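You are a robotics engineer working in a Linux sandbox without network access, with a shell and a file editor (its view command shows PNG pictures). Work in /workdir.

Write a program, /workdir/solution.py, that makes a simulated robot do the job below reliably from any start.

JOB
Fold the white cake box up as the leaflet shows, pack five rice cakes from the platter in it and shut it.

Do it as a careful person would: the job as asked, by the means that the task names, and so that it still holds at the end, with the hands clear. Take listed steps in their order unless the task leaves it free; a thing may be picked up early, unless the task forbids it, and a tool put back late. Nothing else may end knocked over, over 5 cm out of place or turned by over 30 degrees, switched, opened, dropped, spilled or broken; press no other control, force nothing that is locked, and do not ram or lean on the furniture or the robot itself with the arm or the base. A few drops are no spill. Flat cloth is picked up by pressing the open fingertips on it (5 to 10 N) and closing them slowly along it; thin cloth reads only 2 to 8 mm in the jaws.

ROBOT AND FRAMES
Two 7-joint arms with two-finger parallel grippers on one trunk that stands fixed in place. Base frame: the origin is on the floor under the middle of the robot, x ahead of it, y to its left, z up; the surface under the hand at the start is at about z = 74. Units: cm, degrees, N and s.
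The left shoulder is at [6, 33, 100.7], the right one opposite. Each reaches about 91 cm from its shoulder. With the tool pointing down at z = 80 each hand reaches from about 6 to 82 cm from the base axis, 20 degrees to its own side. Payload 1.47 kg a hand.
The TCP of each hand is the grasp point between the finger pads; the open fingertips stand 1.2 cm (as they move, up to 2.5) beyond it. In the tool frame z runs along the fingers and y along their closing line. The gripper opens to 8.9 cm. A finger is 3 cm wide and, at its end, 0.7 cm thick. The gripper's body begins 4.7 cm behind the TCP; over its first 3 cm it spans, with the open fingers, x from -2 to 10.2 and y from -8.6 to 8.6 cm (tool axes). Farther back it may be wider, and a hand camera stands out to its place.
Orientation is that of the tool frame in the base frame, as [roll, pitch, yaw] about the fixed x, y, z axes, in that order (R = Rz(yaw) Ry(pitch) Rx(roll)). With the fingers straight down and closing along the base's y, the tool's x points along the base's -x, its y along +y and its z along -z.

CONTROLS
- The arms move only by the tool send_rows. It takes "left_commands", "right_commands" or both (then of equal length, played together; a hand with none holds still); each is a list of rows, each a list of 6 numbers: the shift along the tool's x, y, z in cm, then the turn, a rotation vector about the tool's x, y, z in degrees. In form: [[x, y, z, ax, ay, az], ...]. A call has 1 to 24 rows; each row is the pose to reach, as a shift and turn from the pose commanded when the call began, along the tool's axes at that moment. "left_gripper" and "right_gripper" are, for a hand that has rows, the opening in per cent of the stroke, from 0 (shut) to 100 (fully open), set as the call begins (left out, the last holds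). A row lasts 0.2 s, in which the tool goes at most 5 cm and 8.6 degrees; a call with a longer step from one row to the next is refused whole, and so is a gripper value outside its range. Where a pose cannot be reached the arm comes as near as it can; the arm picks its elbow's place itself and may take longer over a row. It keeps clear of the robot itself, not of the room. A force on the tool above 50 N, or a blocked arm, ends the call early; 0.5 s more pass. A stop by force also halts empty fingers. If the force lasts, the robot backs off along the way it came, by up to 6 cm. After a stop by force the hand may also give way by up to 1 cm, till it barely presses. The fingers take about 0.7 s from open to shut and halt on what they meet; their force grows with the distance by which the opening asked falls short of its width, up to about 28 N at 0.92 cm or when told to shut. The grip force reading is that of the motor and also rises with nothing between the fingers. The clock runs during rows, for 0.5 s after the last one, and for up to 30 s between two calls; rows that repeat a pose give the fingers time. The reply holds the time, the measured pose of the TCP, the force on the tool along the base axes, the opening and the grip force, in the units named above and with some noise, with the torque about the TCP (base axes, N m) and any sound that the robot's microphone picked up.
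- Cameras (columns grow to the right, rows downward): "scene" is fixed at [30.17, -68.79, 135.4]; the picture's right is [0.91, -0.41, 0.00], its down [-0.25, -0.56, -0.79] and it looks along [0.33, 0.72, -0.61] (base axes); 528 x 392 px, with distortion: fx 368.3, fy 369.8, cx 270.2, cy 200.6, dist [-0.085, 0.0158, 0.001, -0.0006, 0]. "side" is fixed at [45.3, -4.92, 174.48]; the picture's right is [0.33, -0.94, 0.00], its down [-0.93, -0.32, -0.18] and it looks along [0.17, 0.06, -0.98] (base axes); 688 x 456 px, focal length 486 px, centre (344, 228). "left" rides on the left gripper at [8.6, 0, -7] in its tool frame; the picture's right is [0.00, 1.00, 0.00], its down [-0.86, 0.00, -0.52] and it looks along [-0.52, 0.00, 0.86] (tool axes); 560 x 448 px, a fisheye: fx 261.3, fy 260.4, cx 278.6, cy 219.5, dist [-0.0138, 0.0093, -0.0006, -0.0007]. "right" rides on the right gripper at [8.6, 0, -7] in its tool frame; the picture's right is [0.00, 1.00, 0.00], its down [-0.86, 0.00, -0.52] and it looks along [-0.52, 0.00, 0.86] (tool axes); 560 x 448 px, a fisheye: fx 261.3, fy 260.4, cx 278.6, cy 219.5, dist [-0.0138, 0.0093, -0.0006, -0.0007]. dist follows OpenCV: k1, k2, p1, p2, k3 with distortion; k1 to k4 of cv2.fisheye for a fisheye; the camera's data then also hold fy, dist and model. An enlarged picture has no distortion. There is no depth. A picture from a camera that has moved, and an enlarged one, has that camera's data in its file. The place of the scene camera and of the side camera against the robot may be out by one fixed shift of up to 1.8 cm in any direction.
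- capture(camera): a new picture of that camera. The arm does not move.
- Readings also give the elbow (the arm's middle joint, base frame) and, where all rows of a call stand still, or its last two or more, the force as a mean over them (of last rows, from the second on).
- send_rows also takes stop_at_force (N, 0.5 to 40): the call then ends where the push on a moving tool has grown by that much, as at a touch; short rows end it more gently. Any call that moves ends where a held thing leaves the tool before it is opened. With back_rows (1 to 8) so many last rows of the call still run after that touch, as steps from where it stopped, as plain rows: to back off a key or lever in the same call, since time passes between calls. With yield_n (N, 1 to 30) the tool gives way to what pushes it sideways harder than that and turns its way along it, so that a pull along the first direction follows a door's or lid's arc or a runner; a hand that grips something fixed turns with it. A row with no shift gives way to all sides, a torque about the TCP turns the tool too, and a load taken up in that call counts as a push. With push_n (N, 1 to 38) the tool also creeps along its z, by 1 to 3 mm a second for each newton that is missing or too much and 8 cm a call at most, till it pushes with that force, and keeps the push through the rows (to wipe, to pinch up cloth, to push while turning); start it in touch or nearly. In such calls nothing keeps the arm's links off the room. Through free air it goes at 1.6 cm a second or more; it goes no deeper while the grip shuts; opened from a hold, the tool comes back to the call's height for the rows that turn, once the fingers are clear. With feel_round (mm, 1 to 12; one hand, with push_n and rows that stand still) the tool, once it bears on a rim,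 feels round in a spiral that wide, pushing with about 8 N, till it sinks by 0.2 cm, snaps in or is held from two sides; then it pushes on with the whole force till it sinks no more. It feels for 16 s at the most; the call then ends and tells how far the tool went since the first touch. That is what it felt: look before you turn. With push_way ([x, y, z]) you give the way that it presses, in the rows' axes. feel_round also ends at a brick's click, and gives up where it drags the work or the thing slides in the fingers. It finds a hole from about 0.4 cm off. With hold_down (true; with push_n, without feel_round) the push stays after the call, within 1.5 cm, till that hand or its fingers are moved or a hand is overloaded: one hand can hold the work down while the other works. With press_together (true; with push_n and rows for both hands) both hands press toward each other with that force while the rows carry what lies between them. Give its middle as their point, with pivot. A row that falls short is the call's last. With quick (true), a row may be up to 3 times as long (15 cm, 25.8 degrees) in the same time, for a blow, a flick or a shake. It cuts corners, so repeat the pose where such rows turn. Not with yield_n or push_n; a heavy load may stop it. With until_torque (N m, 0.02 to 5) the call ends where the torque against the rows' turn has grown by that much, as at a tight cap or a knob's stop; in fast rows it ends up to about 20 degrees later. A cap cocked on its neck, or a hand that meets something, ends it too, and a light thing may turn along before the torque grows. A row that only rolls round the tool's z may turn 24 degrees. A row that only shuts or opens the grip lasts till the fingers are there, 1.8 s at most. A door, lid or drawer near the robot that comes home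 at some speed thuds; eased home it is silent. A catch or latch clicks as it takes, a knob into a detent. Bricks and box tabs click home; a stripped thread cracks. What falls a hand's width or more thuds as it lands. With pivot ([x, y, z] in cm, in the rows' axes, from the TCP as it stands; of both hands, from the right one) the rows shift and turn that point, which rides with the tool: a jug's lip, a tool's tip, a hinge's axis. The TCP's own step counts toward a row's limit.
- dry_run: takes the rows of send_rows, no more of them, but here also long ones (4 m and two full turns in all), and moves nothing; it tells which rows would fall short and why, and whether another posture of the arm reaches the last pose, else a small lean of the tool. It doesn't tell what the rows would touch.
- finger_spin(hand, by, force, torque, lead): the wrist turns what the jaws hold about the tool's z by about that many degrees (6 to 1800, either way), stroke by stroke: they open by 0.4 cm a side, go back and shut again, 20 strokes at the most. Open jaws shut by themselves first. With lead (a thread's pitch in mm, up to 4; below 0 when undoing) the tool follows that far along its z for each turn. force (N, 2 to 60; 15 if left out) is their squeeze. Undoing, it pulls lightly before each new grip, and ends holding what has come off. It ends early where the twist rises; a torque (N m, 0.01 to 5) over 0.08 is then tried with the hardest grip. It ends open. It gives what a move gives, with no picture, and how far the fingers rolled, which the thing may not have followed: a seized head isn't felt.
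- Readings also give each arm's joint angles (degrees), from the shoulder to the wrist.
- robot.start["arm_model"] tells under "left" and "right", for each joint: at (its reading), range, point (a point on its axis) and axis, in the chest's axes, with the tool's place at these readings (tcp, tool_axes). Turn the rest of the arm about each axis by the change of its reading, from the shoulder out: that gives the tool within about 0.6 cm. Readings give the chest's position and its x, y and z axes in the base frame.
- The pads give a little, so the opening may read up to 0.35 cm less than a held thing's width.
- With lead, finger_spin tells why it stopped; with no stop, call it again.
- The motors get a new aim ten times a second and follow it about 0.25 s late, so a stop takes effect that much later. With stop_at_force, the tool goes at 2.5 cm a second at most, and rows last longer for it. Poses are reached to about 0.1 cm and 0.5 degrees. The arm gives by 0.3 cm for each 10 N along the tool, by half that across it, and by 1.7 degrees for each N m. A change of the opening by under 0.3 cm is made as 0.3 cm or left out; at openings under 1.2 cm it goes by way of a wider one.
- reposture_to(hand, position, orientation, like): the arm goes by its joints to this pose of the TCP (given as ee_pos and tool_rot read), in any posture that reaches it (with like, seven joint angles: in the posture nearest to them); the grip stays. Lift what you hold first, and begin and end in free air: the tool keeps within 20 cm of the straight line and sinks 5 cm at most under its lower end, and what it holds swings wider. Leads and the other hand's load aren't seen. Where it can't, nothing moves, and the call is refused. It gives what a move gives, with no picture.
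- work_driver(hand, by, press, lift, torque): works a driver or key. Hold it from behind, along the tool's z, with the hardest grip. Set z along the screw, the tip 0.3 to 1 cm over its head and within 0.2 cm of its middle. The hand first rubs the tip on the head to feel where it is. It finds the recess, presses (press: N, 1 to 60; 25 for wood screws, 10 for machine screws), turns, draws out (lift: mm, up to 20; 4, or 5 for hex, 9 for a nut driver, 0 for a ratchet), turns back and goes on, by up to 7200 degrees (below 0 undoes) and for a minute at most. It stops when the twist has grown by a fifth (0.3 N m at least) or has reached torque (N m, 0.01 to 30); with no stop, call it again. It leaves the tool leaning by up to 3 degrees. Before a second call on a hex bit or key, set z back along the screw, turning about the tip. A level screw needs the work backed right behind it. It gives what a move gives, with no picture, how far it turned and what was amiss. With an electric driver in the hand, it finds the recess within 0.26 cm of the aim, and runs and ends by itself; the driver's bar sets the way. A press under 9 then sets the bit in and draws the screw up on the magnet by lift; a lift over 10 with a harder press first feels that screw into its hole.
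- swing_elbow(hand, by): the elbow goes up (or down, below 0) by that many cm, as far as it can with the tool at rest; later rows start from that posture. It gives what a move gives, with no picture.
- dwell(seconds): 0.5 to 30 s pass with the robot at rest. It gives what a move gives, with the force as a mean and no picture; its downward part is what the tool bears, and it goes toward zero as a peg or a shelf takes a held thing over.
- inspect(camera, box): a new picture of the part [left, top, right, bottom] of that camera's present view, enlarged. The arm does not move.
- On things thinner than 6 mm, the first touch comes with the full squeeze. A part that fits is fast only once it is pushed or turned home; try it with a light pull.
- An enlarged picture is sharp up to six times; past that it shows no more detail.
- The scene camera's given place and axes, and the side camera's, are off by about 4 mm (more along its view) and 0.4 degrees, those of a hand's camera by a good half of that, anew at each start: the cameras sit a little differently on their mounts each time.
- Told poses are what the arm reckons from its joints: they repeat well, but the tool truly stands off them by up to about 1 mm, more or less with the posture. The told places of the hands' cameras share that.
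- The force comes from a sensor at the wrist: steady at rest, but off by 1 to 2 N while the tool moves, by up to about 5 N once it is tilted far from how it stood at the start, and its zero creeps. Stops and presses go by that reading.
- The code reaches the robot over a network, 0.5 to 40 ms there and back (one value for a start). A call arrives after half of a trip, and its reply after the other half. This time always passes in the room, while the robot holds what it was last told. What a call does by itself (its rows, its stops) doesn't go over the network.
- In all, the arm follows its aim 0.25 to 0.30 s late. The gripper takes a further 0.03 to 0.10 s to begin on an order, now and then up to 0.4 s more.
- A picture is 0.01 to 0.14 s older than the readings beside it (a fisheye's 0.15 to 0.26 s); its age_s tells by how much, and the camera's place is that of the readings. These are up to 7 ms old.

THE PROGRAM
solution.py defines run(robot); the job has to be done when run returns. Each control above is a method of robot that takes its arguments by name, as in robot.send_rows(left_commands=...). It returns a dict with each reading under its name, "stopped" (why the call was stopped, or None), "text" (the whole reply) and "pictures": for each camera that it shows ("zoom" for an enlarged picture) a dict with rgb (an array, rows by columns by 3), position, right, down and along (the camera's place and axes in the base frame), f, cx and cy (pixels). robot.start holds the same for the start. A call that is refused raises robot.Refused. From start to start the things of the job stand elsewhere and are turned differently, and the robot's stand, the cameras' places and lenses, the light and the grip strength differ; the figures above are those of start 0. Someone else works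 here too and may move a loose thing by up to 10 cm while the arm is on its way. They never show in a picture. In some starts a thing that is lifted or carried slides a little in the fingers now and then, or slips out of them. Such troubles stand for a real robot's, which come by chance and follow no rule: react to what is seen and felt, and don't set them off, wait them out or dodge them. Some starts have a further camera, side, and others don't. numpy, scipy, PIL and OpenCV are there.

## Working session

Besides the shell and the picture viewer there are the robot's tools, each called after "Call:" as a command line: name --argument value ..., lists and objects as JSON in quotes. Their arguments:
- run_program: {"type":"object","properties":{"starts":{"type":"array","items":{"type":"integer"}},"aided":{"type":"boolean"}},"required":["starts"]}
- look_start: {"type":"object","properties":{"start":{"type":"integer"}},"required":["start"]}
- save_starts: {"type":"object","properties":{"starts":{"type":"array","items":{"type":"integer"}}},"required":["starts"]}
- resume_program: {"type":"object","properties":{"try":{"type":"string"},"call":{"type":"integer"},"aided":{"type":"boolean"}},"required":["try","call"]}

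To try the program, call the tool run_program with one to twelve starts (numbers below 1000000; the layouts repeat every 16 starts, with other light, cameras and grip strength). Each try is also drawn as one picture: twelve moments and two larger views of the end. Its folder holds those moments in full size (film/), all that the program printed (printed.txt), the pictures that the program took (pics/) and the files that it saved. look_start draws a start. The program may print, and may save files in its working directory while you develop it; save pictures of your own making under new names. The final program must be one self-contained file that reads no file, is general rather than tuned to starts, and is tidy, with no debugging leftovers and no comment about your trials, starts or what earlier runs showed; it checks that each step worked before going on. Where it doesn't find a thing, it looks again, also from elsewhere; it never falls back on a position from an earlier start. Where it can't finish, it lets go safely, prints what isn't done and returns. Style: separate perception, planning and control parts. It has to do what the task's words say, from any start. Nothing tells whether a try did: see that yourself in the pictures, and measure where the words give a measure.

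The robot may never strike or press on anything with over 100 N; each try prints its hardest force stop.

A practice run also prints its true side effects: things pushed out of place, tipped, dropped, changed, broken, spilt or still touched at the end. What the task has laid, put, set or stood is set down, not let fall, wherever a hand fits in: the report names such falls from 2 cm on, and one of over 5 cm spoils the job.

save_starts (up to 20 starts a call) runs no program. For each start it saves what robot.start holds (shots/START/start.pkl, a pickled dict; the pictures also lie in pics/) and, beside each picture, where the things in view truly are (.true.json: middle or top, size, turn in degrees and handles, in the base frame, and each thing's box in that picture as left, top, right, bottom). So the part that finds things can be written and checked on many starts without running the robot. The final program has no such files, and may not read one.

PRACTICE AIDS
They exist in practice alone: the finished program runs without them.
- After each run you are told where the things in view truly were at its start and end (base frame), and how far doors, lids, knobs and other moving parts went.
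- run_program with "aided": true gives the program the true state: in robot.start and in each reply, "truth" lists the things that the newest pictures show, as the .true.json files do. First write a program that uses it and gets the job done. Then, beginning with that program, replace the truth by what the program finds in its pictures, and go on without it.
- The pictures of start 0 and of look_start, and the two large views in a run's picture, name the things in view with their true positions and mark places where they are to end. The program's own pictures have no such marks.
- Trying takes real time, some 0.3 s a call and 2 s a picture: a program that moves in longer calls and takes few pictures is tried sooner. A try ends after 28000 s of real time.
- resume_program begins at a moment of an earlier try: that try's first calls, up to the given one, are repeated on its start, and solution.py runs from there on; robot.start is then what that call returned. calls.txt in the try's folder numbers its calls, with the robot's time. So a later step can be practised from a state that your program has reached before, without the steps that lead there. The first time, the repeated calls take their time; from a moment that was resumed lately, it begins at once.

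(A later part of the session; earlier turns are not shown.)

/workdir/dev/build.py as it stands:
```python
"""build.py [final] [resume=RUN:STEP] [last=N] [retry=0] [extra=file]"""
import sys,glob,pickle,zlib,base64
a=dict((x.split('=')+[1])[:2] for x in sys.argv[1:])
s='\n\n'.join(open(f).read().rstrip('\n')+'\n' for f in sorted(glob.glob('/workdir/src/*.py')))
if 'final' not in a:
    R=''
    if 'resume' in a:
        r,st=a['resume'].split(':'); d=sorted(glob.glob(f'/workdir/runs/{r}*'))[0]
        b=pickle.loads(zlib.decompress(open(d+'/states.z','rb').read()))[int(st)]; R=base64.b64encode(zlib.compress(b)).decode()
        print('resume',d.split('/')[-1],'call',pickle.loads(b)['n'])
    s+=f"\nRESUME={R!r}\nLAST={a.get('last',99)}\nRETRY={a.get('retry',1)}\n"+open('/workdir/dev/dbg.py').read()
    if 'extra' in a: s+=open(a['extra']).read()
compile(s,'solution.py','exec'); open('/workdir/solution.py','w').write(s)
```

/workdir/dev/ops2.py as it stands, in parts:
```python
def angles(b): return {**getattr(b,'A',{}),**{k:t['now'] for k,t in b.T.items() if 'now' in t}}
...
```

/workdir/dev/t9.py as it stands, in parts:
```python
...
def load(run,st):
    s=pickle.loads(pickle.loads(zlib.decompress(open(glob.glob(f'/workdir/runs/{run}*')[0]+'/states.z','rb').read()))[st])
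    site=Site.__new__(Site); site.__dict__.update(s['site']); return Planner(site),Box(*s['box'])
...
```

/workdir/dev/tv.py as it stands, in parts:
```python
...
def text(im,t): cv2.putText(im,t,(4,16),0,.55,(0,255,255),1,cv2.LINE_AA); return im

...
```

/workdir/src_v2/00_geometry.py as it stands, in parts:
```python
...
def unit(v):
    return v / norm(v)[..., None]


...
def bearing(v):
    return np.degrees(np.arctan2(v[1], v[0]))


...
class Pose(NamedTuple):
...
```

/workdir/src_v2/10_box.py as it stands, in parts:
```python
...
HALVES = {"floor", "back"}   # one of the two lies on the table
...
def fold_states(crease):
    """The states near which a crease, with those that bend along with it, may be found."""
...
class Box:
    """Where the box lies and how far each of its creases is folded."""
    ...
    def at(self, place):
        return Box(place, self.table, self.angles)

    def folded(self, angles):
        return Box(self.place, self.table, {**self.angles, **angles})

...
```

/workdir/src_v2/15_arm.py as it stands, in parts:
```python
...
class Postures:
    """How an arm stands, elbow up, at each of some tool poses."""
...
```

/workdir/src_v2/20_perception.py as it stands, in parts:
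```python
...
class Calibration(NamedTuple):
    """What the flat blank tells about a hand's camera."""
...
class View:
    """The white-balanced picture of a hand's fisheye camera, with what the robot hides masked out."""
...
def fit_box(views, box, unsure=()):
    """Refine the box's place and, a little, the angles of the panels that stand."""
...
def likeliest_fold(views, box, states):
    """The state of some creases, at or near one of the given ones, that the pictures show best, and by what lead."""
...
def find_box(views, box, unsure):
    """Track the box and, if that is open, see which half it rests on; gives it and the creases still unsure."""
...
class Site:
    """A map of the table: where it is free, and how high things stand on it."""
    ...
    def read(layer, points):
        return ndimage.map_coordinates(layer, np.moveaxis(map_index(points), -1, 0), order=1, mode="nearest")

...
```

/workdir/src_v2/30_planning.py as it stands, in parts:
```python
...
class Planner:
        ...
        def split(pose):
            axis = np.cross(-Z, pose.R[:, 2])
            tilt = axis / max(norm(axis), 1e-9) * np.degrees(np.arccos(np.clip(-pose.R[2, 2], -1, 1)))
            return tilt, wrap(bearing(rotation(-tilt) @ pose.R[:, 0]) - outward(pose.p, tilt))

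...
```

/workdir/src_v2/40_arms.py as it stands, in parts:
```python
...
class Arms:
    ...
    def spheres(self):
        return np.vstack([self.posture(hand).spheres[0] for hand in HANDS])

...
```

View /tmp/m.png

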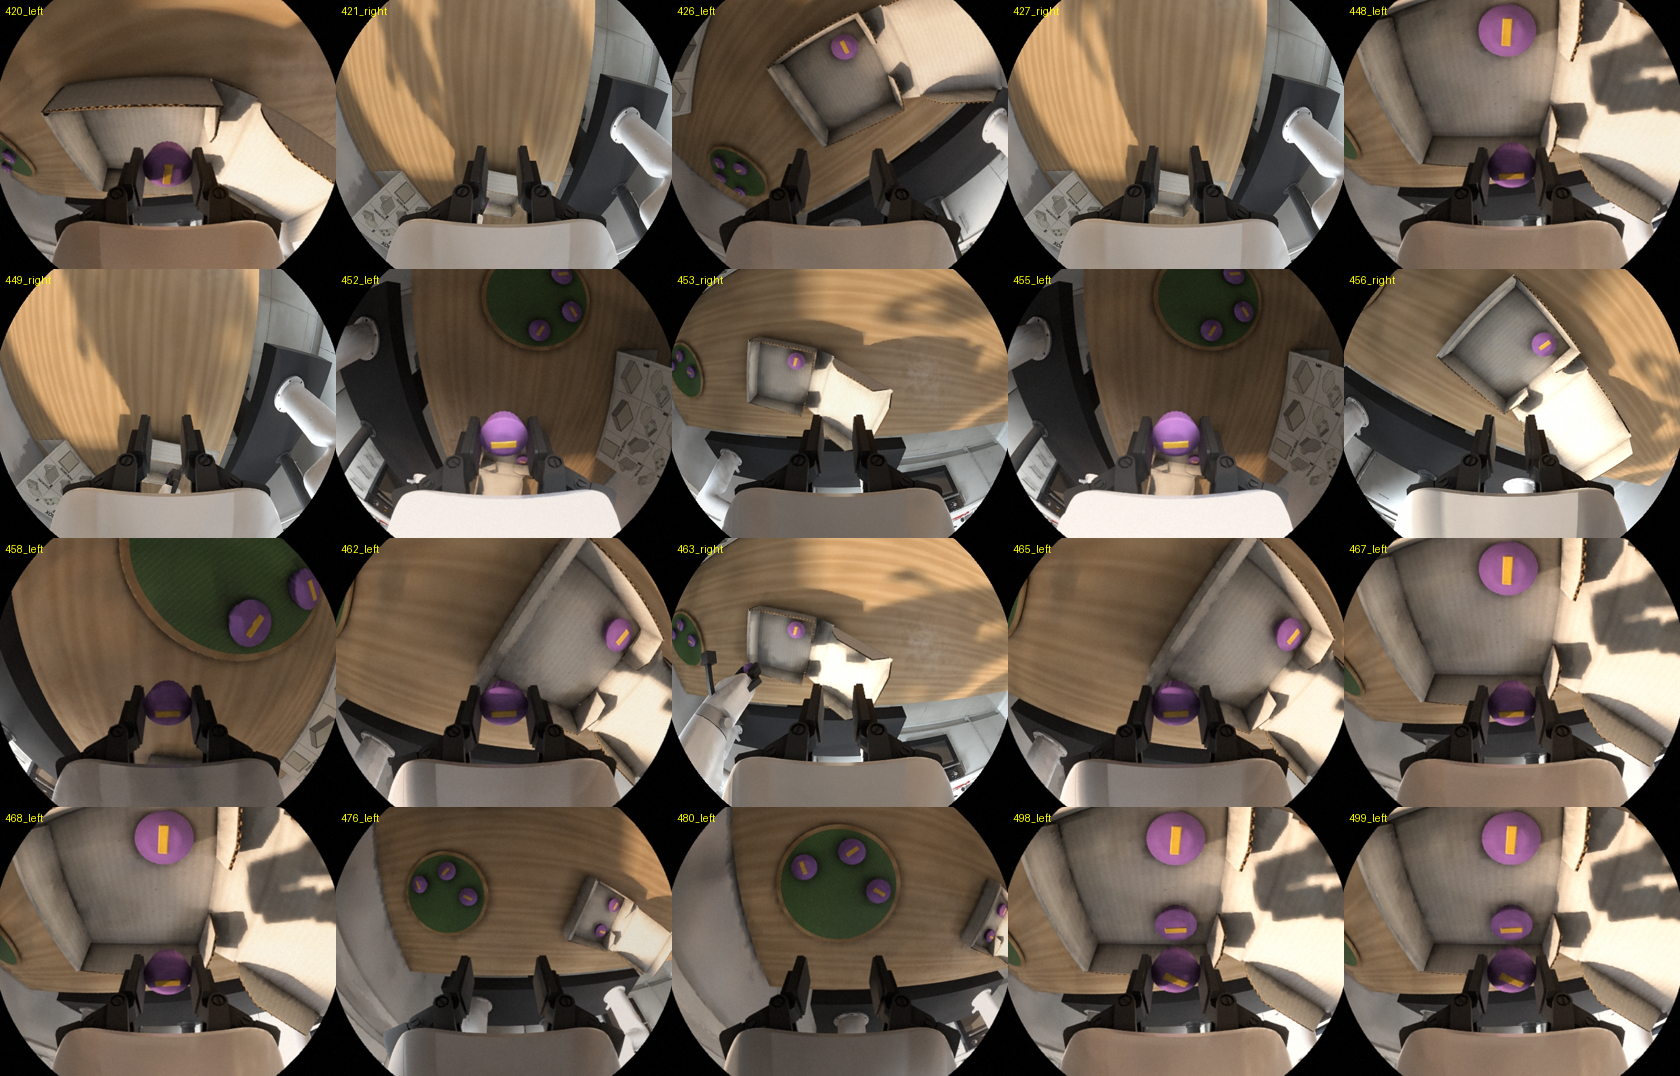

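```bash
cd /workdir && cat dev/dbg.py dev/lg.sh dev/sum.sh && python3 dev/build.py last=15
```

```text
# ---------------------------------------------------------------- development harness
import pickle, time, base64, zlib, traceback
np.set_printoptions(suppress=True, linewidth=200, precision=2)
DBG = dict(n=0, T={}, fresh={}, looks=[], log=open('log.txt', 'w'), cakes=[])
SD = {1: 'right', -1: 'left'}
TN = {'front': 'front wall', 'top': 'wall top', 'inner': 'inner wall', 'back': 'back wall', 'lid': 'lid', 'flap': 'lid flap'}
for s_ in SD:
    TN['side', s_] = SD[s_] + ' side'; TN['wing', s_] = SD[s_] + ' lid wing'
    TN['ear', s_, 1] = SD[s_] + ' back ear'; TN['ear', s_, -1] = SD[s_] + ' front ear'
def log(*a): print(f"[{DBG['n']}]", *a, file=DBG['log'], flush=True)
def note(r):
    if r.get('truth'):
        for t in r['truth']:
            k = t['name'].replace('white cake box', '').strip() or 'box'; DBG['T'][k] = t; DBG['fresh'][k] = DBG['n']
        c = [t['centre'] for t in r['truth'] if t['name'] == 'rice cake']
        if c: DBG['cakes'] = c
def tang(): return {k: DBG['T'][v]['now'] for k, v in TN.items() if 'now' in DBG['T'].get(v, {})}
def short(k): return k if isinstance(k, str) else k[0][0] + ''.join('+-'[x < 0] for x in k[1:])
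def angs(a): return ' '.join(f"{short(k)}={v:.0f}" for k, v in a.items() if abs(v) > 2)
def chg():
    a = tang(); o = DBG.get('old', {}); DBG['old'] = {k: v if abs(v - o.get(k, 0)) > 1.5 else o.get(k, 0) for k, v in a.items()}
    t = DBG['T'].get('box', {}).get('tilt', 0)
    return ' '.join(f"{short(k)}={v:.0f}" for k, v in a.items() if abs(v - o.get(k, 0)) > 1.5) + (f' TILT {t}' if t else '')
_call = Arms.call
def call(self, control, **kw):
    try: r = _call(self, control, **kw)
    except Setback as e: log('REFUSED', e); raise
    DBG['n'] += 1; note(r)
    ex = [l for l in r['text'].split('\n') if not l.startswith(('clock', 'left_', 'right_', 'chest', 'truth')) and 'joints allow' not in l and 'so far' not in l]
    if control in ('send_rows', 'dwell'):
        hs = [h for h in HANDS if h + '_commands' in kw or control == 'dwell']; B = JOB.box
        f = sys._getframe(1); st = []
        while f: st.append(f.f_code.co_name); f = f.f_back
        log('   ', '<'.join([x for x in st if x not in ('send', 'move', 'run', '<module>', 'follow', 'call', 'attempt')][:2]), *[f"{h[0]} p{B.to_box(self.pose(h).p) if B else ''} F{(self.force(h) @ B.axes).round(1) if B else ''} w{self.opening(h)}/{self.readings[h + '_grasp_force']}" for h in hs], *(['H%.0f' % self.force(self.holder)[2]] if self.holder and self.holder not in hs else []), chg(), '!! ' + ' | '.join(ex)[:200] if ex else '')
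    return r
Arms.call = call
_view = View.__init__
def view_init(self, hand, picture, spheres, mount):
    _view(self, hand, picture, spheres, mount)
    B = JOB.box
    DBG['looks'].append(dict(n=DBG['n'], hand=hand, pic={k: v for k, v in picture.items() if k != 'rgb'}, spheres=spheres, mount=mount.mount, white=mount.white, step=DBG.get('step'),
        place=B and B.place, table=B and B.table, angles=B and dict(B.angles), unsure=set(JOB.unsure), tbox=DBG['T'].get('box'), tang=tang(), cakes=DBG['cakes'], platter=DBG['T'].get('platter')))
View.__init__ = view_init
def err():
    t = DBG['T'].get('box'); B = JOB.box
    return '' if not t or not B else f"err {np.r_[B.to_base(B.corners('floor').mean(0))[:2] - t['centre'][:2], wrap(B.place[2] - t['yaw'])].round(1)} true {t['centre']} {t['yaw']} tilt {t['tilt']}"
_fit = fit_box
def fit_box(*a, **k):
    r = _fit(*a, **k); DBG.setdefault('fits', []).append('%.2f/%.0f' % r[1:]); return r
def wrapm(cls, name, after):
    old = getattr(cls, name)
    def new(self, *a, **k):
        r = old(self, *a, **k); after(self, r, *a, **k); return r
    setattr(cls, name, new)
wrapm(Job, 'locate', lambda s, r, *a, **k: log('  look moved %.2f' % r, *DBG.pop('fits', ''), s.box.place, err()))
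_lf = likeliest_fold
def likeliest_fold(*a):
    r = _lf(*a); log('  fold', angs({k: r[0].angles[k] for k in a[2][0]}), 'clear %.0f' % r[1], 'true', angs({k: v for k, v in tang().items() if k in a[2][0]})); return r
_ch = cake_in_hand
def cake_in_hand(*a):
    r = _ch(*a); log('  in hand', r); return r
_fc = find_cakes
def find_cakes(v, *a):
    r = _fc(v, *a); log('  cakes', v.hand, *[c[:2].round(1) for c in r], 'err', *['%.1f' % min([norm(c[:2] - t[:2]) for t in DBG['cakes']] + [99]) for c in r]); return r
_si = Setback.__init__
def si(self, *a):
    _si(self, *a); log('SETBACK', *a, DBG.pop('fits', ''))
Setback.__init__ = si
wrapm(Planner, 'choose_team', lambda s, r, *a: log('  team', r.hand, getattr(r.task, 'name', ''), '%.1f' % r.margin))
wrapm(Planner, 'routes', lambda s, r, *a: log('  route gap', [(h, len(p)) for h, p in r]))
import sys
def state(job): return dict(cameras={h: tuple(c) for h, c in job.cameras.items()}, box=job.box and (job.box.place, job.box.table, job.box.angles), unsure=job.unsure, packed=job.packed, clicks=job.arms.clicks, aim={h: tuple(p) for h, p in job.arms.aim.items()}, site=job.planner and job.planner.site.__dict__)
def run(robot):
    global JOB
    job = JOB = Job(robot); note(robot.start); first = 0
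    if RESUME:
        s = pickle.loads(zlib.decompress(base64.b64decode(RESUME))); first = s['step']; DBG['n'] = s['n']
        job.cameras, job.unsure, job.packed, job.arms.clicks = {h: Calibration(*c) for h, c in s['cameras'].items()} if 'cameras' in s else {h: Calibration(m, np.ones(3)) for h, m in s['mounts'].items()}, s['unsure'], s['packed'], s['clicks']; job.box = Box(*s['box'])
        site = Site.__new__(Site); site.__dict__.update(s['site']); job.planner = Planner(site)
    steps = plan_steps(job)
    if 'experiment' in globals(): steps = [None] * first + [Step('experiment', partial(experiment, job), None)] + (steps[first + 1:] if globals().get('GO_ON') else [])
    t0 = time.time(); states = {}
    try:
        for i, step in list(enumerate(steps))[first:LAST]:
            name = step.name
            DBG['step'] = i; states[i] = pickle.dumps(dict(state(job), step=i, n=DBG['n'])); log('=== step', i, name)
            if RETRY and step.done:
                if not attempt(job, step): print('FAILED', i, name); break
            else: step.action()
            log('=== done', i, err(), 'belief', angs(job.box.angles), 'true', angs(tang()), 'clicks', job.arms.clicks)
        else: states[i + 1] = pickle.dumps(dict(state(job), step=i + 1, n=DBG['n']))
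        if LAST > 90: attempt(job, Step('away', job.stand_clear, job.hands_clear))
    except Exception as e:
        print('step', i, name, 'call', DBG['n'], repr(e)[:200]); log(traceback.format_exc())
    print('calls', DBG['n'], 'real %.0f s' % (time.time() - t0), 'clicks', job.arms.clicks, angs(tang()))
    pickle.dump(DBG['looks'], open('looks.pkl', 'wb')); open('states.z', 'wb').write(zlib.compress(pickle.dumps(states)))
#!/bin/bash
# lg.sh RUN from to
d=$(ls -d /workdir/runs/$1* | head -1); awk -F'[][]' -v a=$2 -v b=$3 '$2>=a && $2<=b' $d/log.txt | sed -E 's/stopped in row/stop/; s/; the comm.*//; s/<_run_code//; s/ +/ /g; s/\[ /[/g' | grep -v "${4:-XXXX}" | cut -c1-${W:-170}
#!/bin/bash
# short summary of the last N runs
for d in $(ls -d runs/* | tail -${1:-1}); do echo "## $d"; grep -E "SETBACK|REFUSED|Error|passed its limit|=== step" $d/log.txt | cut -c1-150 | awk '/=== step/{s=$4; next} {print "st" s, $0}' | head -${2:-14}; done
```

Call:
run_program --starts '[250]' --aided true

```text
start 250: the program ran to its end; ended at 771 s after 388 calls; force stops 0; side effects: none; picture: runs/076_start250/film.png
truly, at the start (base frame, cm): white cake box middle [53.0, 7.5, 74.1], turned 122.0 degrees; rice cake middle [55.4, 42.7, 76.1], turned 16.0 degrees; white cake box inside top [52.9, 7.4, 74.3], turned 122.0 degrees; rice cake middle [44.7, 35.1, 76.1], turned 175.0 degrees; rice cake middle [57.8, 34.9, 76.1], turned -51.0 degrees; rice cake middle [47.3, 42.8, 76.1], turned 108.0 degrees; rice cake middle [51.2, 30.2, 76.1], turned -118.0 degrees; white cake box back wall middle [44.1, 1.8, 74.1], turned to -0.0 degrees (shut 90.0, open 0.0); white cake box left back ear middle [50.1, -7.5, 74.1], turned to 0.0 degrees (shut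 90.0, open 0.0); white cake box lid middle [35.6, -3.6, 74.1], turned to 0.0 degrees (shut 90.0, open 0.0); white cake box left side middle [59.0, -1.9, 74.1], turned to -0.0 degrees (shut 90.0, open 0.0); white cake box right back ear middle [38.2, 11.2, 74.1], turned to 0.0 degrees (shut 90.0, open 0.0); white cake box left lid wing middle [40.7, -12.2, 74.1], turned to 0.0 degrees (shut 90.0, open 0.0); white cake box right side middle [47.1, 16.8, 74.1], turned to -0.0 degrees (shut 90.0, open 0.0); white cake box right lid wing middle [30.0, 4.7, 74.1], turned to 0.0 degrees (shut 90.0, open 0.0); white cake box front wall middle [62.0, 13.1, 74.1], turned to -0.0 degrees (shut 90.0, open 0.0)
truly, at the end (base frame, cm): white cake box middle [47.8, -3.3, 74.1], turned 164.0 degrees; rice cake middle [50.8, -8.0, 75.4], turned 159.0 degrees; white cake box inside top [47.8, -3.4, 74.3], turned 164.0 degrees; rice cake middle [43.0, -5.7, 75.4], turned 78.0 degrees; rice cake middle [57.8, 34.9, 76.1], turned -51.0 degrees; rice cake middle [51.2, 30.2, 76.1], turned -118.0 degrees; rice cake middle [55.4, 42.7, 76.1], turned 16.0 degrees; white cake box wall top middle [49.9, 4.3, 79.0], turned to 81.3 degrees (shut 90.0, open 0.0); white cake box inner wall middle [49.8, 3.9, 76.7], turned to 97.7 degrees (shut 90.0, open 0.0); white cake box right side middle [39.5, -0.9, 76.6], turned to 89.9 degrees (shut 90.0, open 0.0); white cake box right front ear middle [44.4, 5.8, 76.6], turned to 89.6 degrees (shut 90.0, open 0.0); white cake box front wall middle [50.0, 4.6, 76.6], turned to 89.5 degrees (shut 90.0, open 0.0); white cake box lid flap middle [41.4, -26.2, 88.2], turned to 64.9 degrees (shut 90.0, open 0.0); white cake box right back ear middle [39.9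, -9.3, 76.5], turned to 86.7 degrees (shut 90.0, open 0.0); white cake box left front ear middle [55.5, 2.7, 76.6], turned to 89.6 degrees (shut 90.0, open 0.0); white cake box left side middle [56.2, -5.6, 76.6], turned to 88.8 degrees (shut 90.0, open 0.0)
truly, parts that move: white cake box back wall turns from 90 (shut) to 0 (open) degrees: -0 at the start, -0.5 to 90.1 on the way, 37.5 at the end; white cake box left back ear turns from 90 (shut) to 0 (open) degrees: 0 at the start, -18 to 147.4 on the way, 86.6 at the end; white cake box lid turns from 90 (shut) to 0 (open) degrees: 0 at the start, -0.7 to 0.1 on the way, -0.6 at the end; white cake box left side turns from 90 (shut) to 0 (open) degrees: -0 at the start, -0 to 142.5 on the way, 88.8 at the end; white cake box right back ear turns from 90 (shut) to 0 (open) degrees: 0 at the start, -18 to 147.1 on the way, 86.7 at the end; white cake box left lid wing turns from 90 (shut) to 0 (open) degrees: 0 at the start, 0 to 163.3 on the way, 97.3 at the end; white cake box right side turns from 90 (shut) to 0 (open) degrees: -0 at the start, -0 to 142.5 on the way, 89.9 at the end; white cake box right lid wing turns from 90 (shut) to 0 (open) degrees: 0 at the start, 0 to 156.9 on the way, 93.4 at the end
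calls 388 real 516 s clicks 2 front=90 top=81 inner=98 back=38 flap=65 s+=90 w+=93 e++=87 e+-=90 s-=89 w-=97 e-+=87 e--=90
```

```bash
cd /workdir && cat runs/075_start250/pics/476_left.json; cat dev/lib.py | head -60; ls runs/075_start250/pics/*.png | wc -l; cat > dev/off.py <<'EOF'
"""offline: views from a run's pics"""
import json, pickle, zlib, glob, sys, numpy as np
from PIL import Image
exec('\n\n'.join(open(f).read() for f in sorted(glob.glob('/workdir/src/*.py'))))
np.set_printoptions(suppress=True, linewidth=200, precision=2)
def load_state(run, step):
    d=sorted(glob.glob(f'/workdir/runs/{run}*'))[0]
    s=pickle.loads(pickle.loads(zlib.decompress(open(d+'/states.z','rb').read()))[step])
    s['cameras']={h:Calibration(*c) for h,c in s['cameras'].items()}; s['box']=Box(*s['box'])
    site=Site.__new__(Site); site.__dict__.update(s['site']); s['site']=site
    return s
def pic(run, name):
    d=sorted(glob.glob(f'/workdir/runs/{run}*'))[0]
    p=json.load(open(f'{d}/pics/{name}.json')); p['rgb']=np.array(Image.open(f'{d}/pics/{name}.png').convert('RGB')); return p
def tool(p):
    r,dn,al=(np.array(p[k]) for k in('right','down','along'))
    R=np.column_stack([unit(-0.857*dn-0.515*al),r,unit(-0.515*dn+0.857*al)])
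    return Pose(np.array(p['position'])-R@(8.6,0,-7),R)
def views(run, names, cameras, opening=5):
    ps=[pic(run,n) for n in names]; hs=[n.split('_')[1] for n in names]
    sp=np.vstack([Postures(h,[tool(p)],opening).spheres[0] for h,p in zip(hs,ps)])
    return [View(h,p,sp,cameras[h]) for h,p in zip(hs,ps)]
EOF
```

```text
{"position": [60.52, 22.04, 111.07], "right": [-0.0011, -1.0, -0.0021], "down": [-0.857, -0.0003, 0.5153], "along": [-0.5153, 0.0023, -0.857], "f": 261.3, "cx": 278.6, "cy": 219.5, "fy": 260.4, "dist": [-0.0138, 0.0093, -0.0006, -0.0007], "model": "fisheye", "age_s": 0.206}import numpy as np, cv2, time
np.set_printoptions(suppress=True,linewidth=200)
from scipy.spatial.transform import Rotation as Rot
from PIL import Image
A=lambda *a: np.array(a,float)
def rot(axis,deg):
    axis=np.asarray(axis,float); return Rot.from_rotvec(axis/np.linalg.norm(axis)*np.radians(deg)).as_matrix()
X,Y,Z=np.eye(3)
def frame(z,x):
    z=np.asarray(z,float);z=z/np.linalg.norm(z);x=np.asarray(x,float);x=x-z*(x@z);x/=np.linalg.norm(x)
    return np.column_stack([x,np.cross(z,x),z])
TIP=lambda w: float(np.interp(w,[0,1.5,3,4.5,6,7.5,8.9],[2.43,2.52,2.5,2.37,2.13,1.77,1.27]))
class Fail(Exception): pass
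class Bot:
    def __init__(s,robot):
        s.r=robot; s.s=robot.start; s.cmd={}; s.T={}
        for h in('left','right'): s.sync(h)
        s.note(s.s); s.n=0
    def note(s,r):
        for l in r.get('text','').split('\n'):
            if 'heard' in l: print('  >>',getattr(s,'n',0),l)
        c=[t for t in r.get('truth',[]) or [] if t['name']=='rice cake']
        if c: s.cakes=c
        for t in r.get('truth',[]) or []:
            s.T[t['name'].replace('white cake box','').strip() or 'box']=t
    def pose(s,h): return np.array(s.s[h+'_ee_pos'],float),Rot.from_euler('xyz',s.s[h+'_tool_rot'],degrees=True).as_matrix()
    def sync(s,h): s.cmd[h]=s.pose(h)
    def F(s,h): return np.array(s.s[h+'_wrist_force'])
    def dense(s,h,way,step,turn):
        p,R=s.cmd[h]; out=[]
        for p1,R1 in way:
            w=Rot.from_matrix(R.T@R1).as_rotvec()
            n=max(1,int(np.ceil(max(np.linalg.norm(p1-p)/step,np.degrees(np.linalg.norm(w))/turn)-1e-6)))
            out+=[(p+(p1-p)*(i+1)/n,R@Rot.from_rotvec(w*(i+1)/n).as_matrix()) for i in range(n)]
            p,R=p1,R1
        return out
    def go(s,step=3,turn=7,grip=None,ok=False,quiet=False,**kw):
        ways={h:s.dense(h,kw.pop(h),step,turn) for h in('left','right') if h in kw}
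        n=max(len(w) for w in ways.values())
        for h,w in ways.items(): w+= [w[-1]]*(n-len(w))
        for k in range(0,n,24):
            a=dict(kw)
            for h,w in ways.items():
                p,R=s.cmd[h]
                a[h+'_commands']=[[float(v) for v in np.r_[R.T@(q-p),Rot.from_matrix(R.T@Q).as_rotvec(degrees=True)]] for q,Q in w[k:k+24]]
                s.cmd[h]=w[k:k+24][-1]
                if grip and h in grip and k==0: a[h+'_gripper']=float(np.clip(grip[h]/8.9*100,0,100))
            s.s=s.r.send_rows(**a); s.n+=1; s.note(s.s)
            ex=[l for l in s.s['text'].split('\n') if not any(l.startswith(x) for x in('clock','left_','right_','chest','truth','heard')) and 'joints allow' not in l and 'so far' not in l]
            if ex and not quiet: print(f'  !{s.n}',' | '.join(ex).replace('the force on the tool changed by as much as was asked; the commanded pose now lies on the row\'s line, as far along as the tool got','touch')[:260])
            short=any('out of reach' in l for l in ex)
            if s.s['stopped'] or short:
                for h in ways: s.sync(h)
                if s.s['stopped'] and 'left the tool' in s.s['stopped']:
                    return s.go(step=step,turn=turn,**{h:[w[-1]] for h,w in ways.items()},**kw)
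                if not ok and not ('stop_at_force' in kw and not short): raise Fail(s.s['stopped'] or 'short')
                return False
        return True
    def grip(s,h,w): s.go(grip={h:w},**{h:[s.cmd[h]]})
    def pic(s,cam='scene',box=None):
151
```

```bash
cd /workdir && cat > /tmp/a.py <<'EOF'
exec(open('dev/off.py').read())
s=load_state('076',14); box=s['box']
print({k:round(v) for k,v in box.angles.items()}, box.place)
true=box.at([46.7,-5.0,164]).folded({'back':37,'lid':0})
for names in (['420_left','421_right'],['426_left','427_right'],['448_left','449_right'],['452_left','453_right'],['455_left','456_right'],['462_left','463_right'],['468_left','469_right'],['476_left','477_right'],['503_left','504_right'],['508_left','509_right']):
    vs=views('075_start250',names,s['cameras'])
    print(names,[tool(pic('075_start250',n)).p for n in names])
    f=fit_box(vs,true); f2=fit_box(vs,true,{'back'})
    b,lead=likeliest_fold(vs,f2.box,fold_states('back'))
    print('   fit %.2f/%.0f'%f[1:],f.box.place,'| %.2f/%.0f'%f2[1:],f2.box.place,'back',b.angles['back'],b.angles['lid'],'lead %.1f'%lead)
EOF
python3 /tmp/a.py
```

```text
{'floor': 0, 'front': 90, 'top': 79, 'inner': 98, 'back': 39, 'lid': -3, 'flap': 66, ('tab', 1): 0, ('side', 1): 91, ('wing', 1): 95, ('ear', 1, 1): 85, ('ear', 1, -1): 88, ('tab', -1): 0, ('side', -1): 89, ('wing', -1): 98, ('ear', -1, 1): 86, ('ear', -1, -1): 86} [ 47.81  -3.22 164.49]
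['420_left', '421_right'] [array([50.43, -9.82, 83.14]), array([ 44.06, -41.93, 100.11])]
   fit 0.58/47 [ 46.66  -4.86 164.36] | 0.56/19 [ 46.62  -4.89 164.11] back 33.5 7.5 lead 24.9
['426_left', '427_right'] [array([44.64, -2.88, 94.72]), array([ 44.07, -41.91, 100.1 ])]
   fit 0.66/86 [ 46.69  -4.98 164.18] | 0.64/49 [ 46.68  -4.97 164.15] back 35.0 6.0 lead 23.2
['448_left', '449_right'] [array([41.9 , -7.65, 83.25]), array([ 44.06, -41.93, 100.11])]
   fit 0.45/18 [ 46.5   -4.82 163.4 ] | 0.49/18 [ 46.77  -4.94 164.21] back 39.5 0.0 lead 16.7
['452_left', '453_right'] [array([43.83, 24.02, 99.95]), array([ 51.94, -19.84, 104.04])]
   fit 0.60/74 [ 46.73  -4.98 163.97] | 0.57/37 [ 46.72  -4.97 163.98] back 41.0 -1.5 lead 39.1
['455_left', '456_right'] [array([43.84, 24.03, 99.94]), array([43.94, -6.61, 95.  ])]
   fit 0.63/80 [ 46.72  -4.98 163.92] | 0.62/47 [ 46.73  -4.98 163.95] back 39.5 -1.5 lead 10.4
['462_left', '463_right'] [array([42.15,  2.55, 83.01]), array([ 51.94, -20.03, 104.  ])]
   fit 0.66/78 [ 46.8   -4.92 163.6 ] | 0.66/42 [ 46.79  -4.95 163.83] back 38.0 3.0 lead 38.6
['468_left', '469_right'] [array([41.96, -7.71, 82.97]), array([ 51.92, -20.  , 103.99])]
   fit 0.63/54 [ 46.67  -4.95 163.97] | 0.63/33 [ 46.66  -4.93 163.88] back 36.5 4.5 lead 46.7
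['476_left', '477_right'] [array([ 51.92,  22.06, 104.07]), array([ 51.93, -19.99, 104.01])]
   fit 0.65/117 [ 46.73  -4.88 163.99] | 0.70/57 [ 46.75  -4.92 164.04] back 39.5 0.0 lead 41.0
['503_left', '504_right'] [array([42.08, -7.55, 79.31]), array([ 52.01, -19.86, 104.1 ])]
   fit 0.67/45 [ 46.69  -4.98 163.97] | 0.66/26 [ 46.68  -4.97 163.88] back 36.5 4.5 lead 40.0
['508_left', '509_right'] [array([ 43.88,  23.99, 100.1 ]), array([43.98, -6.4 , 94.97])]
   fit 0.64/78 [ 46.7   -5.09 163.98] | 0.62/45 [ 46.72  -5.1  164.04] back 38.0 0.0 lead 15.7
```

```bash
cd /workdir && cat > /tmp/a.py <<'EOF'
exec(open('dev/off.py').read())
calls=[l.split() for l in open('runs/075_start250/calls.txt')]
caps=[c for c in calls if c[3]=='capture']
pics=sorted(p.split('/')[-1][:-4] for p in glob.glob('runs/075_start250/pics/*.png'))
print(len(caps),len(pics),pics[:8])
m=dict(zip([c[0] for c in caps][::-1],pics[::-1]))
for c in calls[370:]:
    if c[0] in m:
        t=tool(pic('075_start250',m[c[0]])); print(c[0],c[1],m[c[0]],t.p.round(0),'cam %.0f'%bearing(t.R[:,0]))
    else: print(c[0],c[1],c[3][:5],end=' | ')
EOF
python3 /tmp/a.py
```

```text
147 151 ['000_left', '000_right', '000_scene', '000_side', '007_left', '008_right', '012_left', '013_right']
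371 794.6 421_right [ 44. -42. 100.] cam -90
372 799.9 send_ | 373 801.2 send_ | 374 802.8 send_ | 375 804.6 send_ | 376 804.6 426_left [45. -3. 95.] cam -45
377 804.7 427_right [ 44. -42. 100.] cam -90
378 810.4 send_ | 379 810.4 429_left [48. 37. 95.] cam -0
380 812.1 send_ | 381 813.1 send_ | 382 813.1 432_left [47. 43. 85.] cam 15
383 814.5 send_ | 384 814.5 434_left [47. 43. 81.] cam 15
385 817.4 send_ | 386 818.6 send_ | 387 819.6 dwell | 388 820.3 send_ | 389 821.3 dwell | 390 822.3 send_ | 391 823.3 dwell | 392 824.9 send_ | 393 824.9 444_left [47. 43. 81.] cam 15
394 830.3 send_ | 395 833.2 send_ | 396 833.2 447_left [42. -8. 83.] cam -16
397 833.3 448_left [42. -8. 83.] cam -16
398 833.3 449_right [ 44. -42. 100.] cam -90
399 841.8 send_ | 400 846.1 send_ | 401 846.1 452_left [ 44.  24. 100.] cam 90
402 846.2 453_right [ 52. -20. 104.] cam -0
403 852.6 send_ | 404 852.6 455_left [ 44.  24. 100.] cam 90
405 852.7 456_right [44. -7. 95.] cam 30
406 861.2 send_ | 407 861.2 458_left [44. 24. 81.] cam 90
408 865.8 send_ | 409 868.0 send_ | 410 868.0 462_left [42.  3. 83.] cam 14
411 868.1 463_right [ 52. -20. 104.] cam -0
412 872.5 send_ | 413 872.5 465_left [42.  3. 83.] cam 14
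414 875.1 send_ | 415 875.1 467_left [42. -8. 83.] cam -17
416 875.1 468_left [42. -8. 83.] cam -16
417 875.2 469_right [ 52. -20. 104.] cam -0
418 880.8 send_ | 419 882.1 send_ | 420 883.5 send_ | 421 884.2 send_ | 422 885.0 send_ | 423 888.4 send_ | 424 888.4 476_left [ 52.  22. 104.] cam -0
425 888.4 477_right [ 52. -20. 104.] cam -0
426 894.4 send_ | 427 898.7 send_ | 428 898.7 480_left [48. 37. 95.] cam -0
429 900.8 send_ | 430 901.8 send_ | 431 901.8 483_left [51. 30. 85.] cam -0
432 903.2 send_ | 433 903.2 485_left [51. 30. 81.] cam -0
434 906.1 send_ | 435 907.0 send_ | 436 908.0 dwell | 437 908.8 send_ | 438 909.8 dwell | 439 910.8 send_ | 440 911.8 dwell | 441 913.4 send_ | 442 913.4 495_left [51. 30. 81.] cam -0
443 918.8 send_ | 444 920.1 send_ | 445 920.1 498_left [42. -8. 83.] cam -16
446 920.2 499_left [42. -8. 83.] cam -16
447 920.2 500_right [ 44. -42. 100.] cam -90
448 927.5 send_ | 449 931.9 send_ | 450 932.0 503_left [42. -8. 79.] cam -16
451 932.0 504_right [ 52. -20. 104.] cam 0
452 940.5 send_ | 453 943.2 send_ | 454 945.4 send_ | 455 945.4 508_left [ 44.  24. 100.] cam 90
456 945.5 509_right [44. -6. 95.] cam 30
457 953.0 send_ | 458 953.0 511_left [44. 24. 81.] cam 90
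459 957.4 send_ | 460 960.7 send_ | 461 962.8 send_ | 462 962.8 516_left [ 44.  24. 100.] cam 90
463 962.9 517_right [ 52. -20. 104.] cam -0
464 971.3 send_ | 465 971.3 519_left [44. 24. 81.] cam 90
466 976.7 send_ | 467 978.1 send_ | 468 978.1 522_left [42. -7. 83.] cam -16
469 978.1 523_left [42. -7. 83.] cam -16
470 978.2 524_right [ 52. -20. 104.] cam -0
471 980.5 525_left [42. -7. 83.] cam -16
472 980.5 526_right [ 52. -20. 104.] cam -0
473 989.3 send_ | 474 991.3 send_ | 475 991.3 529_left [ 44.  24. 100.] cam 90
476 991.3 530_right [46. -7. 95.] cam 30
477 1000.3 send_ | 478 1000.3 532_left [44. 24. 81.] cam 90
479 1005.7 send_ | 480 1007.1 send_ | 481 1007.1 535_left [42. -6. 83.] cam -12
482 1007.2 536_left [42. -6. 83.] cam -12
483 1007.2 537_right [46. -8. 95.] cam 29
484 1008.8 send_ | 485 1010.8 send_ | 486 1010.8 540_left [42. -6. 83.] cam -12
487 1010.9 541_right [ 52. -20. 104.] cam -0
488 1015.0 send_ | 489 1015.0 544_left [42. -6. 83.] cam -12
490 1016.4 send_ | 491 1016.4 546_left [41. -7. 83.] cam -17
492 1016.5 547_left [41. -7. 83.] cam -17
493 1016.5 548_right [ 52. -20. 104.] cam -0
494 1021.0 send_ | 495 1022.1 send_ | 496 1022.8 send_ | 497 1024.2 send_ | 498 1025.8 send_ | 499 1029.0 send_ | 
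```

```bash
cd /workdir && sed -i 's/calls\[370:\]/calls[296:371]/' /tmp/a.py && python3 /tmp/a.py; echo; grep -n "=== " runs/076_start250/log.txt | sed -n '17,30p' | cut -c1-330
```

```text
147 151 ['000_left', '000_right', '000_scene', '000_side', '007_left', '008_right', '012_left', '013_right']
297 636.7 send_ | 298 638.0 send_ | 299 639.6 send_ | 300 643.2 send_ | 301 645.1 send_ | 302 648.5 send_ | 303 651.9 send_ | 304 661.4 dwell | 305 663.1 send_ | 306 664.5 send_ | 307 665.8 send_ | 308 665.9 355_left [ 34. -24.  82.] cam 165
309 665.9 356_right [ 49. -28.  86.] cam -106
310 672.7 send_ | 311 676.7 send_ | 312 680.2 send_ | 313 680.3 360_left [ 52.  22. 104.] cam -0
314 680.3 361_right [ 52. -20. 104.] cam -0
315 684.3 send_ | 316 688.9 send_ | 317 688.9 364_left [ 43. -18.  83.] cam 75
318 688.9 365_right [ 38. -35.  84.] cam -15
319 690.1 send_ | 320 693.7 send_ | 321 695.2 send_ | 322 696.6 send_ | 323 697.7 send_ | 324 697.8 371_left [ 42. -22.  77.] cam 74
325 697.8 372_right [ 38. -35.  84.] cam -15
326 699.0 send_ | 327 702.3 send_ | 328 703.7 send_ | 329 705.8 send_ | 330 709.3 send_ | 331 711.3 send_ | 332 714.6 send_ | 333 718.0 send_ | 334 727.5 dwell | 335 729.3 send_ | 336 730.6 send_ | 337 732.0 send_ | 338 732.0 386_left [ 42. -19.  82.] cam 75
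339 732.1 387_right [ 38. -34.  86.] cam -16
340 740.1 send_ | 341 741.0 send_ | 342 743.8 send_ | 343 743.8 392_left [37. -6. 88.] cam -107
344 743.8 393_right [ 44. -42. 100.] cam -90
345 753.4 send_ | 346 754.2 send_ | 347 758.5 send_ | 348 758.5 397_left [ 52.  22. 104.] cam -0
349 758.6 398_right [ 52. -20. 104.] cam -0
350 767.2 send_ | 351 771.5 send_ | 352 771.5 401_left [48. 37. 95.] cam -0
353 773.3 send_ | 354 774.3 send_ | 355 774.3 404_left [44. 35. 85.] cam -0
356 775.7 send_ | 357 775.7 406_left [44. 35. 81.] cam -0
358 778.6 send_ | 359 779.5 send_ | 360 780.5 dwell | 361 782.0 send_ | 362 783.0 dwell | 363 784.0 send_ | 364 785.0 dwell | 365 786.6 send_ | 366 786.6 416_left [44. 35. 81.] cam -0
367 792.0 send_ | 368 794.5 send_ | 369 794.5 419_left [ 50. -10.  83.] cam -16
370 794.6 420_left [ 50. -10.  83.] cam -16
371 794.6 421_right [ 44. -42. 100.] cam -90

213:[206] === step 8 fold up the back wall
244:[237] === done 8 err [ 0.   0.1 -0.4] true [46.5, -5.0, 79.2] 165.0 tilt 38 belief floor=38 front=90 top=79 inner=98 s+=89 e++=86 e+-=88 s-=91 e-+=85 e--=87 true front=90 top=81 inner=98 back=38 s+=90 e++=87 e+-=90 s-=89 e-+=87 e--=90 clicks 2
245:[237] === step 9 fold in the right wing
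272:[263] === done 9 err [-0.3 -0.   0.1] true [47.1, -5.1, 79.2] 165.0 tilt 38 belief floor=38 front=90 top=79 inner=98 s+=91 w+=96 e++=87 e+-=88 s-=90 e-+=87 e--=87 true front=90 top=81 inner=98 back=38 s+=90 w+=93 e++=87 e+-=90 s-=89 e-+=87 e--=90 clicks 2
273:[263] === step 10 fold in the left wing
300:[289] === done 10 err [-0.1  0.1  0.2] true [47.0, -5.1, 79.1] 165.0 tilt 38 belief floor=38 front=90 top=79 inner=98 s+=91 w+=95 e++=87 e+-=88 s-=89 w-=100 e-+=86 e--=87 true front=90 top=81 inner=98 back=38 s+=90 w+=93 e++=87 e+-=90 s-=89 w-=97 e-+=87 e--=90 clicks 2
301:[289] === step 11 fold in the flap
329:[316] === done 11 err [-0.1  0.  -0.3] true [47.4, -5.1, 79.1] 165.0 tilt 38 belief floor=37 front=90 top=79 inner=98 flap=65 s+=90 w+=94 e++=85 e+-=88 s-=89 w-=99 e-+=86 e--=87 true front=90 top=81 inner=98 back=38 flap=65 s+=90 w+=93 e++=87 e+-=90 s-=89 w-=97 e-+=87 e--=90 clicks 2
330:[316] === step 12 set the box on its floor, with the lid up
347:[331] === done 12 err [0.1 0.1 0.6] true [47.8, -3.3, 74.1] 164.0 tilt 0 belief front=90 top=79 inner=98 back=40 lid=-3 flap=65 s+=90 w+=95 e++=87 e+-=88 s-=90 w-=98 e-+=86 e--=85 true front=90 top=81 inner=98 back=38 flap=65 s+=90 w+=93 e++=87 e+-=90 s-=89 w-=97 e-+=87 e--=90 clicks 2
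348:[331] === step 13 pack cake 1
381:[361] === done 13 err [0.  0.1 0.5] true [47.8, -3.3, 74.1] 164.0 tilt 0 belief front=90 top=79 inner=98 back=39 lid=-3 flap=66 s+=91 w+=95 e++=85 e+-=88 s-=89 w-=98 e-+=86 e--=86 true front=90 top=81 inner=98 back=38 flap=65 s+=90 w+=93 e++=87 e+-=90 s-=89 w-=97 e-+=87 e--=90 clicks 2
382:[361] === step 14 pack cake 2
412:[388] === done 14 err [-0.   0.1  0.5] true [47.8, -3.3, 74.1] 164.0 tilt 0 belief front=90 top=79 inner=98 back=39 lid=-3 flap=68 s+=91 w+=94 e++=86 e+-=88 s-=89 w-=98 e-+=86 e--=86 true front=90 top=81 inner=98 back=38 flap=65 s+=90 w+=93 e++=87 e+-=90 s-=89 w-=97 e-+=87 e--=90 clicks 2
```

```bash
cd /workdir/runs/075_start250 && python3 - <<'EOF'
from PIL import Image, ImageDraw
names="355_left 356_right 360_left 361_right 364_left 365_right 371_left 372_right 386_left 387_right 392_left 393_right 397_left 398_right 401_left".split()
W,H=336,269
im=Image.new('RGB',(5*W,3*H))
for k,n in enumerate(names):
    p=Image.open(f'pics/{n}.png').convert('RGB').resize((W,H)); ImageDraw.Draw(p).text((5,5),n,fill='yellow'); im.paste(p,((k%5)*W,(k//5)*H))
im.save('/tmp/m.png')
EOF
```

```text
(no output)
```

View /tmp/m.png

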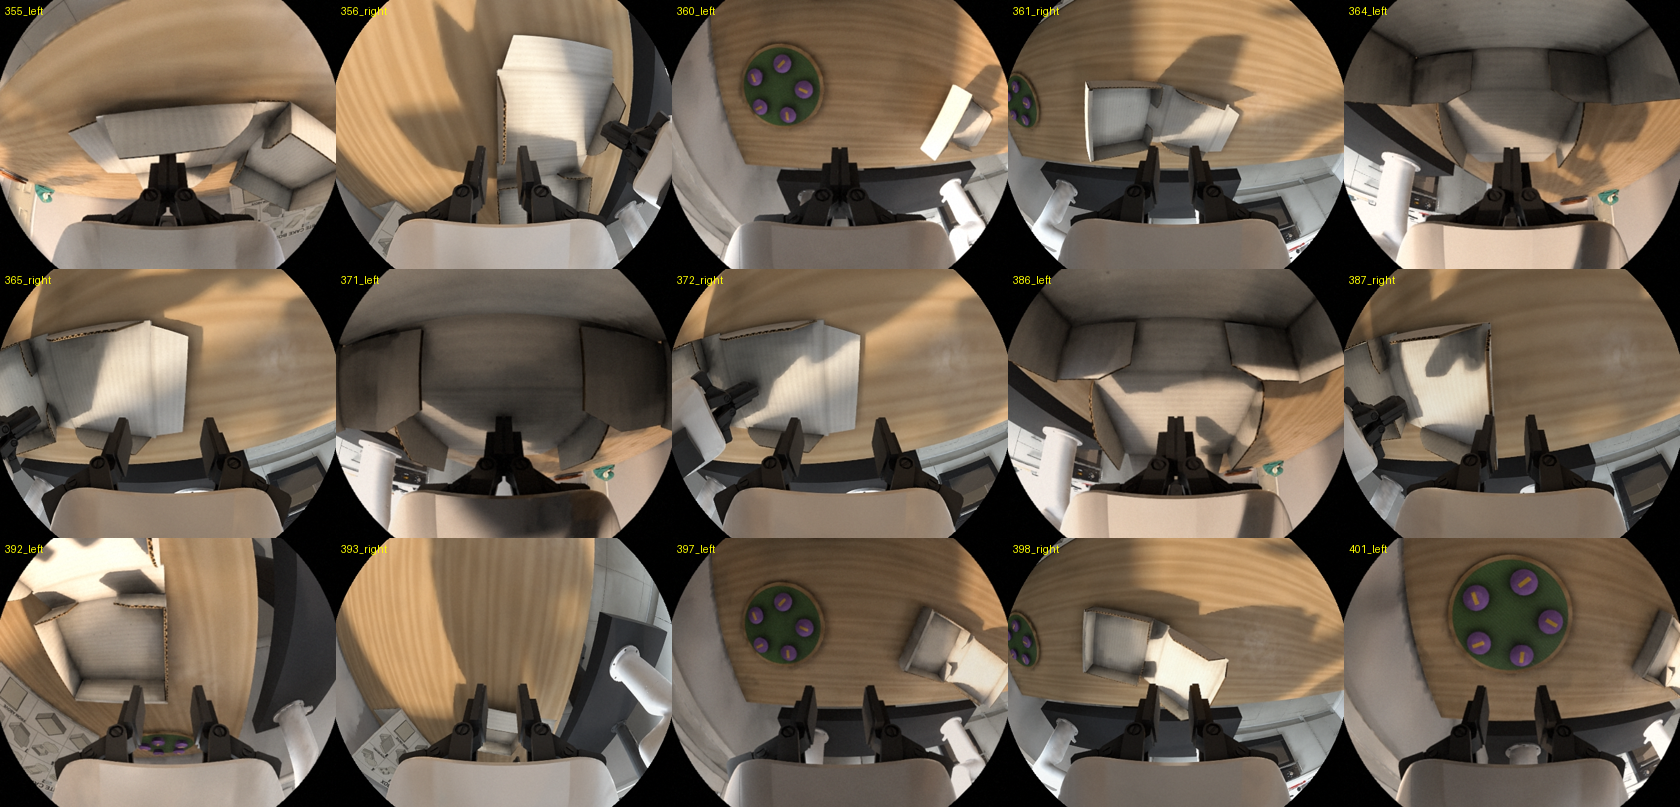

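```bash
cd /workdir && cat > /tmp/b.py <<'EOF'
exec(open('dev/off.py').read())
s=load_state('076',11); box=s['box']; R='075_start250'
def show(tag,box,extra=''):
    print(tag,box.place,' '.join(f"{k if isinstance(k,str) else k[0][0]+''.join('+-'[x<0] for x in k[1:])}={v:.0f}" for k,v in box.angles.items() if abs(v)>1),extra)
def look(names,box,unsure,lead0=7):
    vs=views(R,names,s['cameras'],3)
    try: box,unsure=find_box(vs,box,set(unsure))
    except Setback: print(names,'not seen'); return box,unsure
    ex='%.2f/%.0f '%fit_box(vs,box,unsure)[1:]
    for c in list(unsure):
        b,lead=likeliest_fold(vs,box,fold_states(c)); ex+=f'{c} {b.angles[c]:.0f} lid {b.angles["lid"]:.0f} lead {lead:.1f} '
        if lead>lead0: box=b; unsure=unsure-{c}
    show(names,box,ex); return box,unsure
u=set()
for n in (['360_left','361_right'],['364_left','365_right'],['371_left','372_right']): box,u=look(n,box,u)
box=box.folded({'flap':64})
box,u=look(['386_left','387_right'],box,{'flap'})
box,u=look(['392_left','393_right'],box,u)
box,u=look(['397_left','398_right'],box,u|HALVES)
for n in (['420_left','421_right'],['426_left','427_right'],['448_left','449_right']): box,u=look(n,box,u)
box,u=look(['452_left','453_right'],box,u|{'back'})
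box,u=look(['455_left','456_right'],box,u,4)
box,u=look(['462_left','463_right'],box,u|{'back'})
box,u=look(['468_left','469_right'],box,u)
box,u=look(['476_left','477_right'],box,u|{'back'})
EOF
python3 /tmp/b.py
```

```text
['360_left', '361_right'] [ 46.38  -4.38 164.44] floor=38 front=90 top=79 inner=98 s+=88 w+=97 e++=74 e+-=88 s-=90 w-=96 e-+=74 e--=86 0.63/67 
['364_left', '365_right'] [ 46.02  -5.19 164.84] floor=35 front=90 top=79 inner=98 s+=90 w+=92 e++=75 e+-=88 s-=90 w-=98 e-+=85 e--=86 0.70/30 
['371_left', '372_right'] [ 46.02  -5.23 164.93] floor=36 front=90 top=79 inner=98 s+=89 w+=94 e++=80 e+-=88 s-=89 w-=98 e-+=85 e--=86 0.78/15 
['386_left', '387_right'] [ 46.44  -4.75 164.66] floor=24 front=90 top=79 inner=98 flap=104 s+=92 w+=107 e++=77 e+-=88 s-=88 w-=105 e-+=83 e--=86 0.52/16 flap 104 lid 0 lead 14.5 
['392_left', '393_right'] not seen
['397_left', '398_right'] [ 46.77  -4.89 163.99] front=90 top=79 inner=98 back=95 lid=82 flap=104 s+=90 w+=107 e++=83 e+-=87 s-=89 w-=105 e-+=86 e--=84 0.70/56 back 95 lid 82 lead 64.5 
['420_left', '421_right'] [ 46.83  -5.52 164.83] front=90 top=79 inner=98 back=101 lid=78 flap=103 s+=90 w+=107 e++=83 e+-=87 s-=92 w-=105 e-+=86 e--=84 0.46/13 
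['426_left', '427_right'] [ 46.83  -4.98 164.02] front=90 top=79 inner=98 back=99 lid=78 flap=104 s+=88 w+=107 e++=83 e+-=87 s-=90 w-=105 e-+=86 e--=84 0.62/30 
['448_left', '449_right'] [ 47.02  -5.16 164.64] front=90 top=79 inner=98 back=98 lid=80 flap=104 s+=89 w+=107 e++=89 e+-=87 s-=91 w-=105 e-+=87 e--=84 0.48/5 
['452_left', '453_right'] [ 46.63  -5.   163.7 ] front=90 top=79 inner=98 back=89 lid=90 flap=104 s+=92 w+=107 e++=88 e+-=87 s-=90 w-=105 e-+=85 e--=84 0.63/22 back 89 lid 90 lead 29.4 
['455_left', '456_right'] [ 46.89  -5.03 163.86] front=90 top=79 inner=98 back=89 lid=87 flap=104 s+=90 w+=107 e++=88 e+-=87 s-=91 w-=105 e-+=85 e--=84 0.50/28 
['462_left', '463_right'] [ 46.79  -4.99 163.86] front=90 top=79 inner=98 back=92 lid=88 flap=104 s+=91 w+=107 e++=88 e+-=87 s-=91 w-=105 e-+=85 e--=84 0.68/16 back 92 lid 88 lead 18.9 
['468_left', '469_right'] [ 46.87  -5.04 163.26] front=90 top=79 inner=98 back=93 lid=86 flap=104 s+=91 w+=107 e++=89 e+-=87 s-=93 w-=105 e-+=85 e--=84 0.53/22 
['476_left', '477_right'] [ 46.66  -4.94 163.68] front=90 top=79 inner=98 back=95 lid=82 flap=104 s+=91 w+=107 e++=89 e+-=87 s-=89 w-=105 e-+=86 e--=82 0.72/39 back 95 lid 82 lead 45.0 
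```

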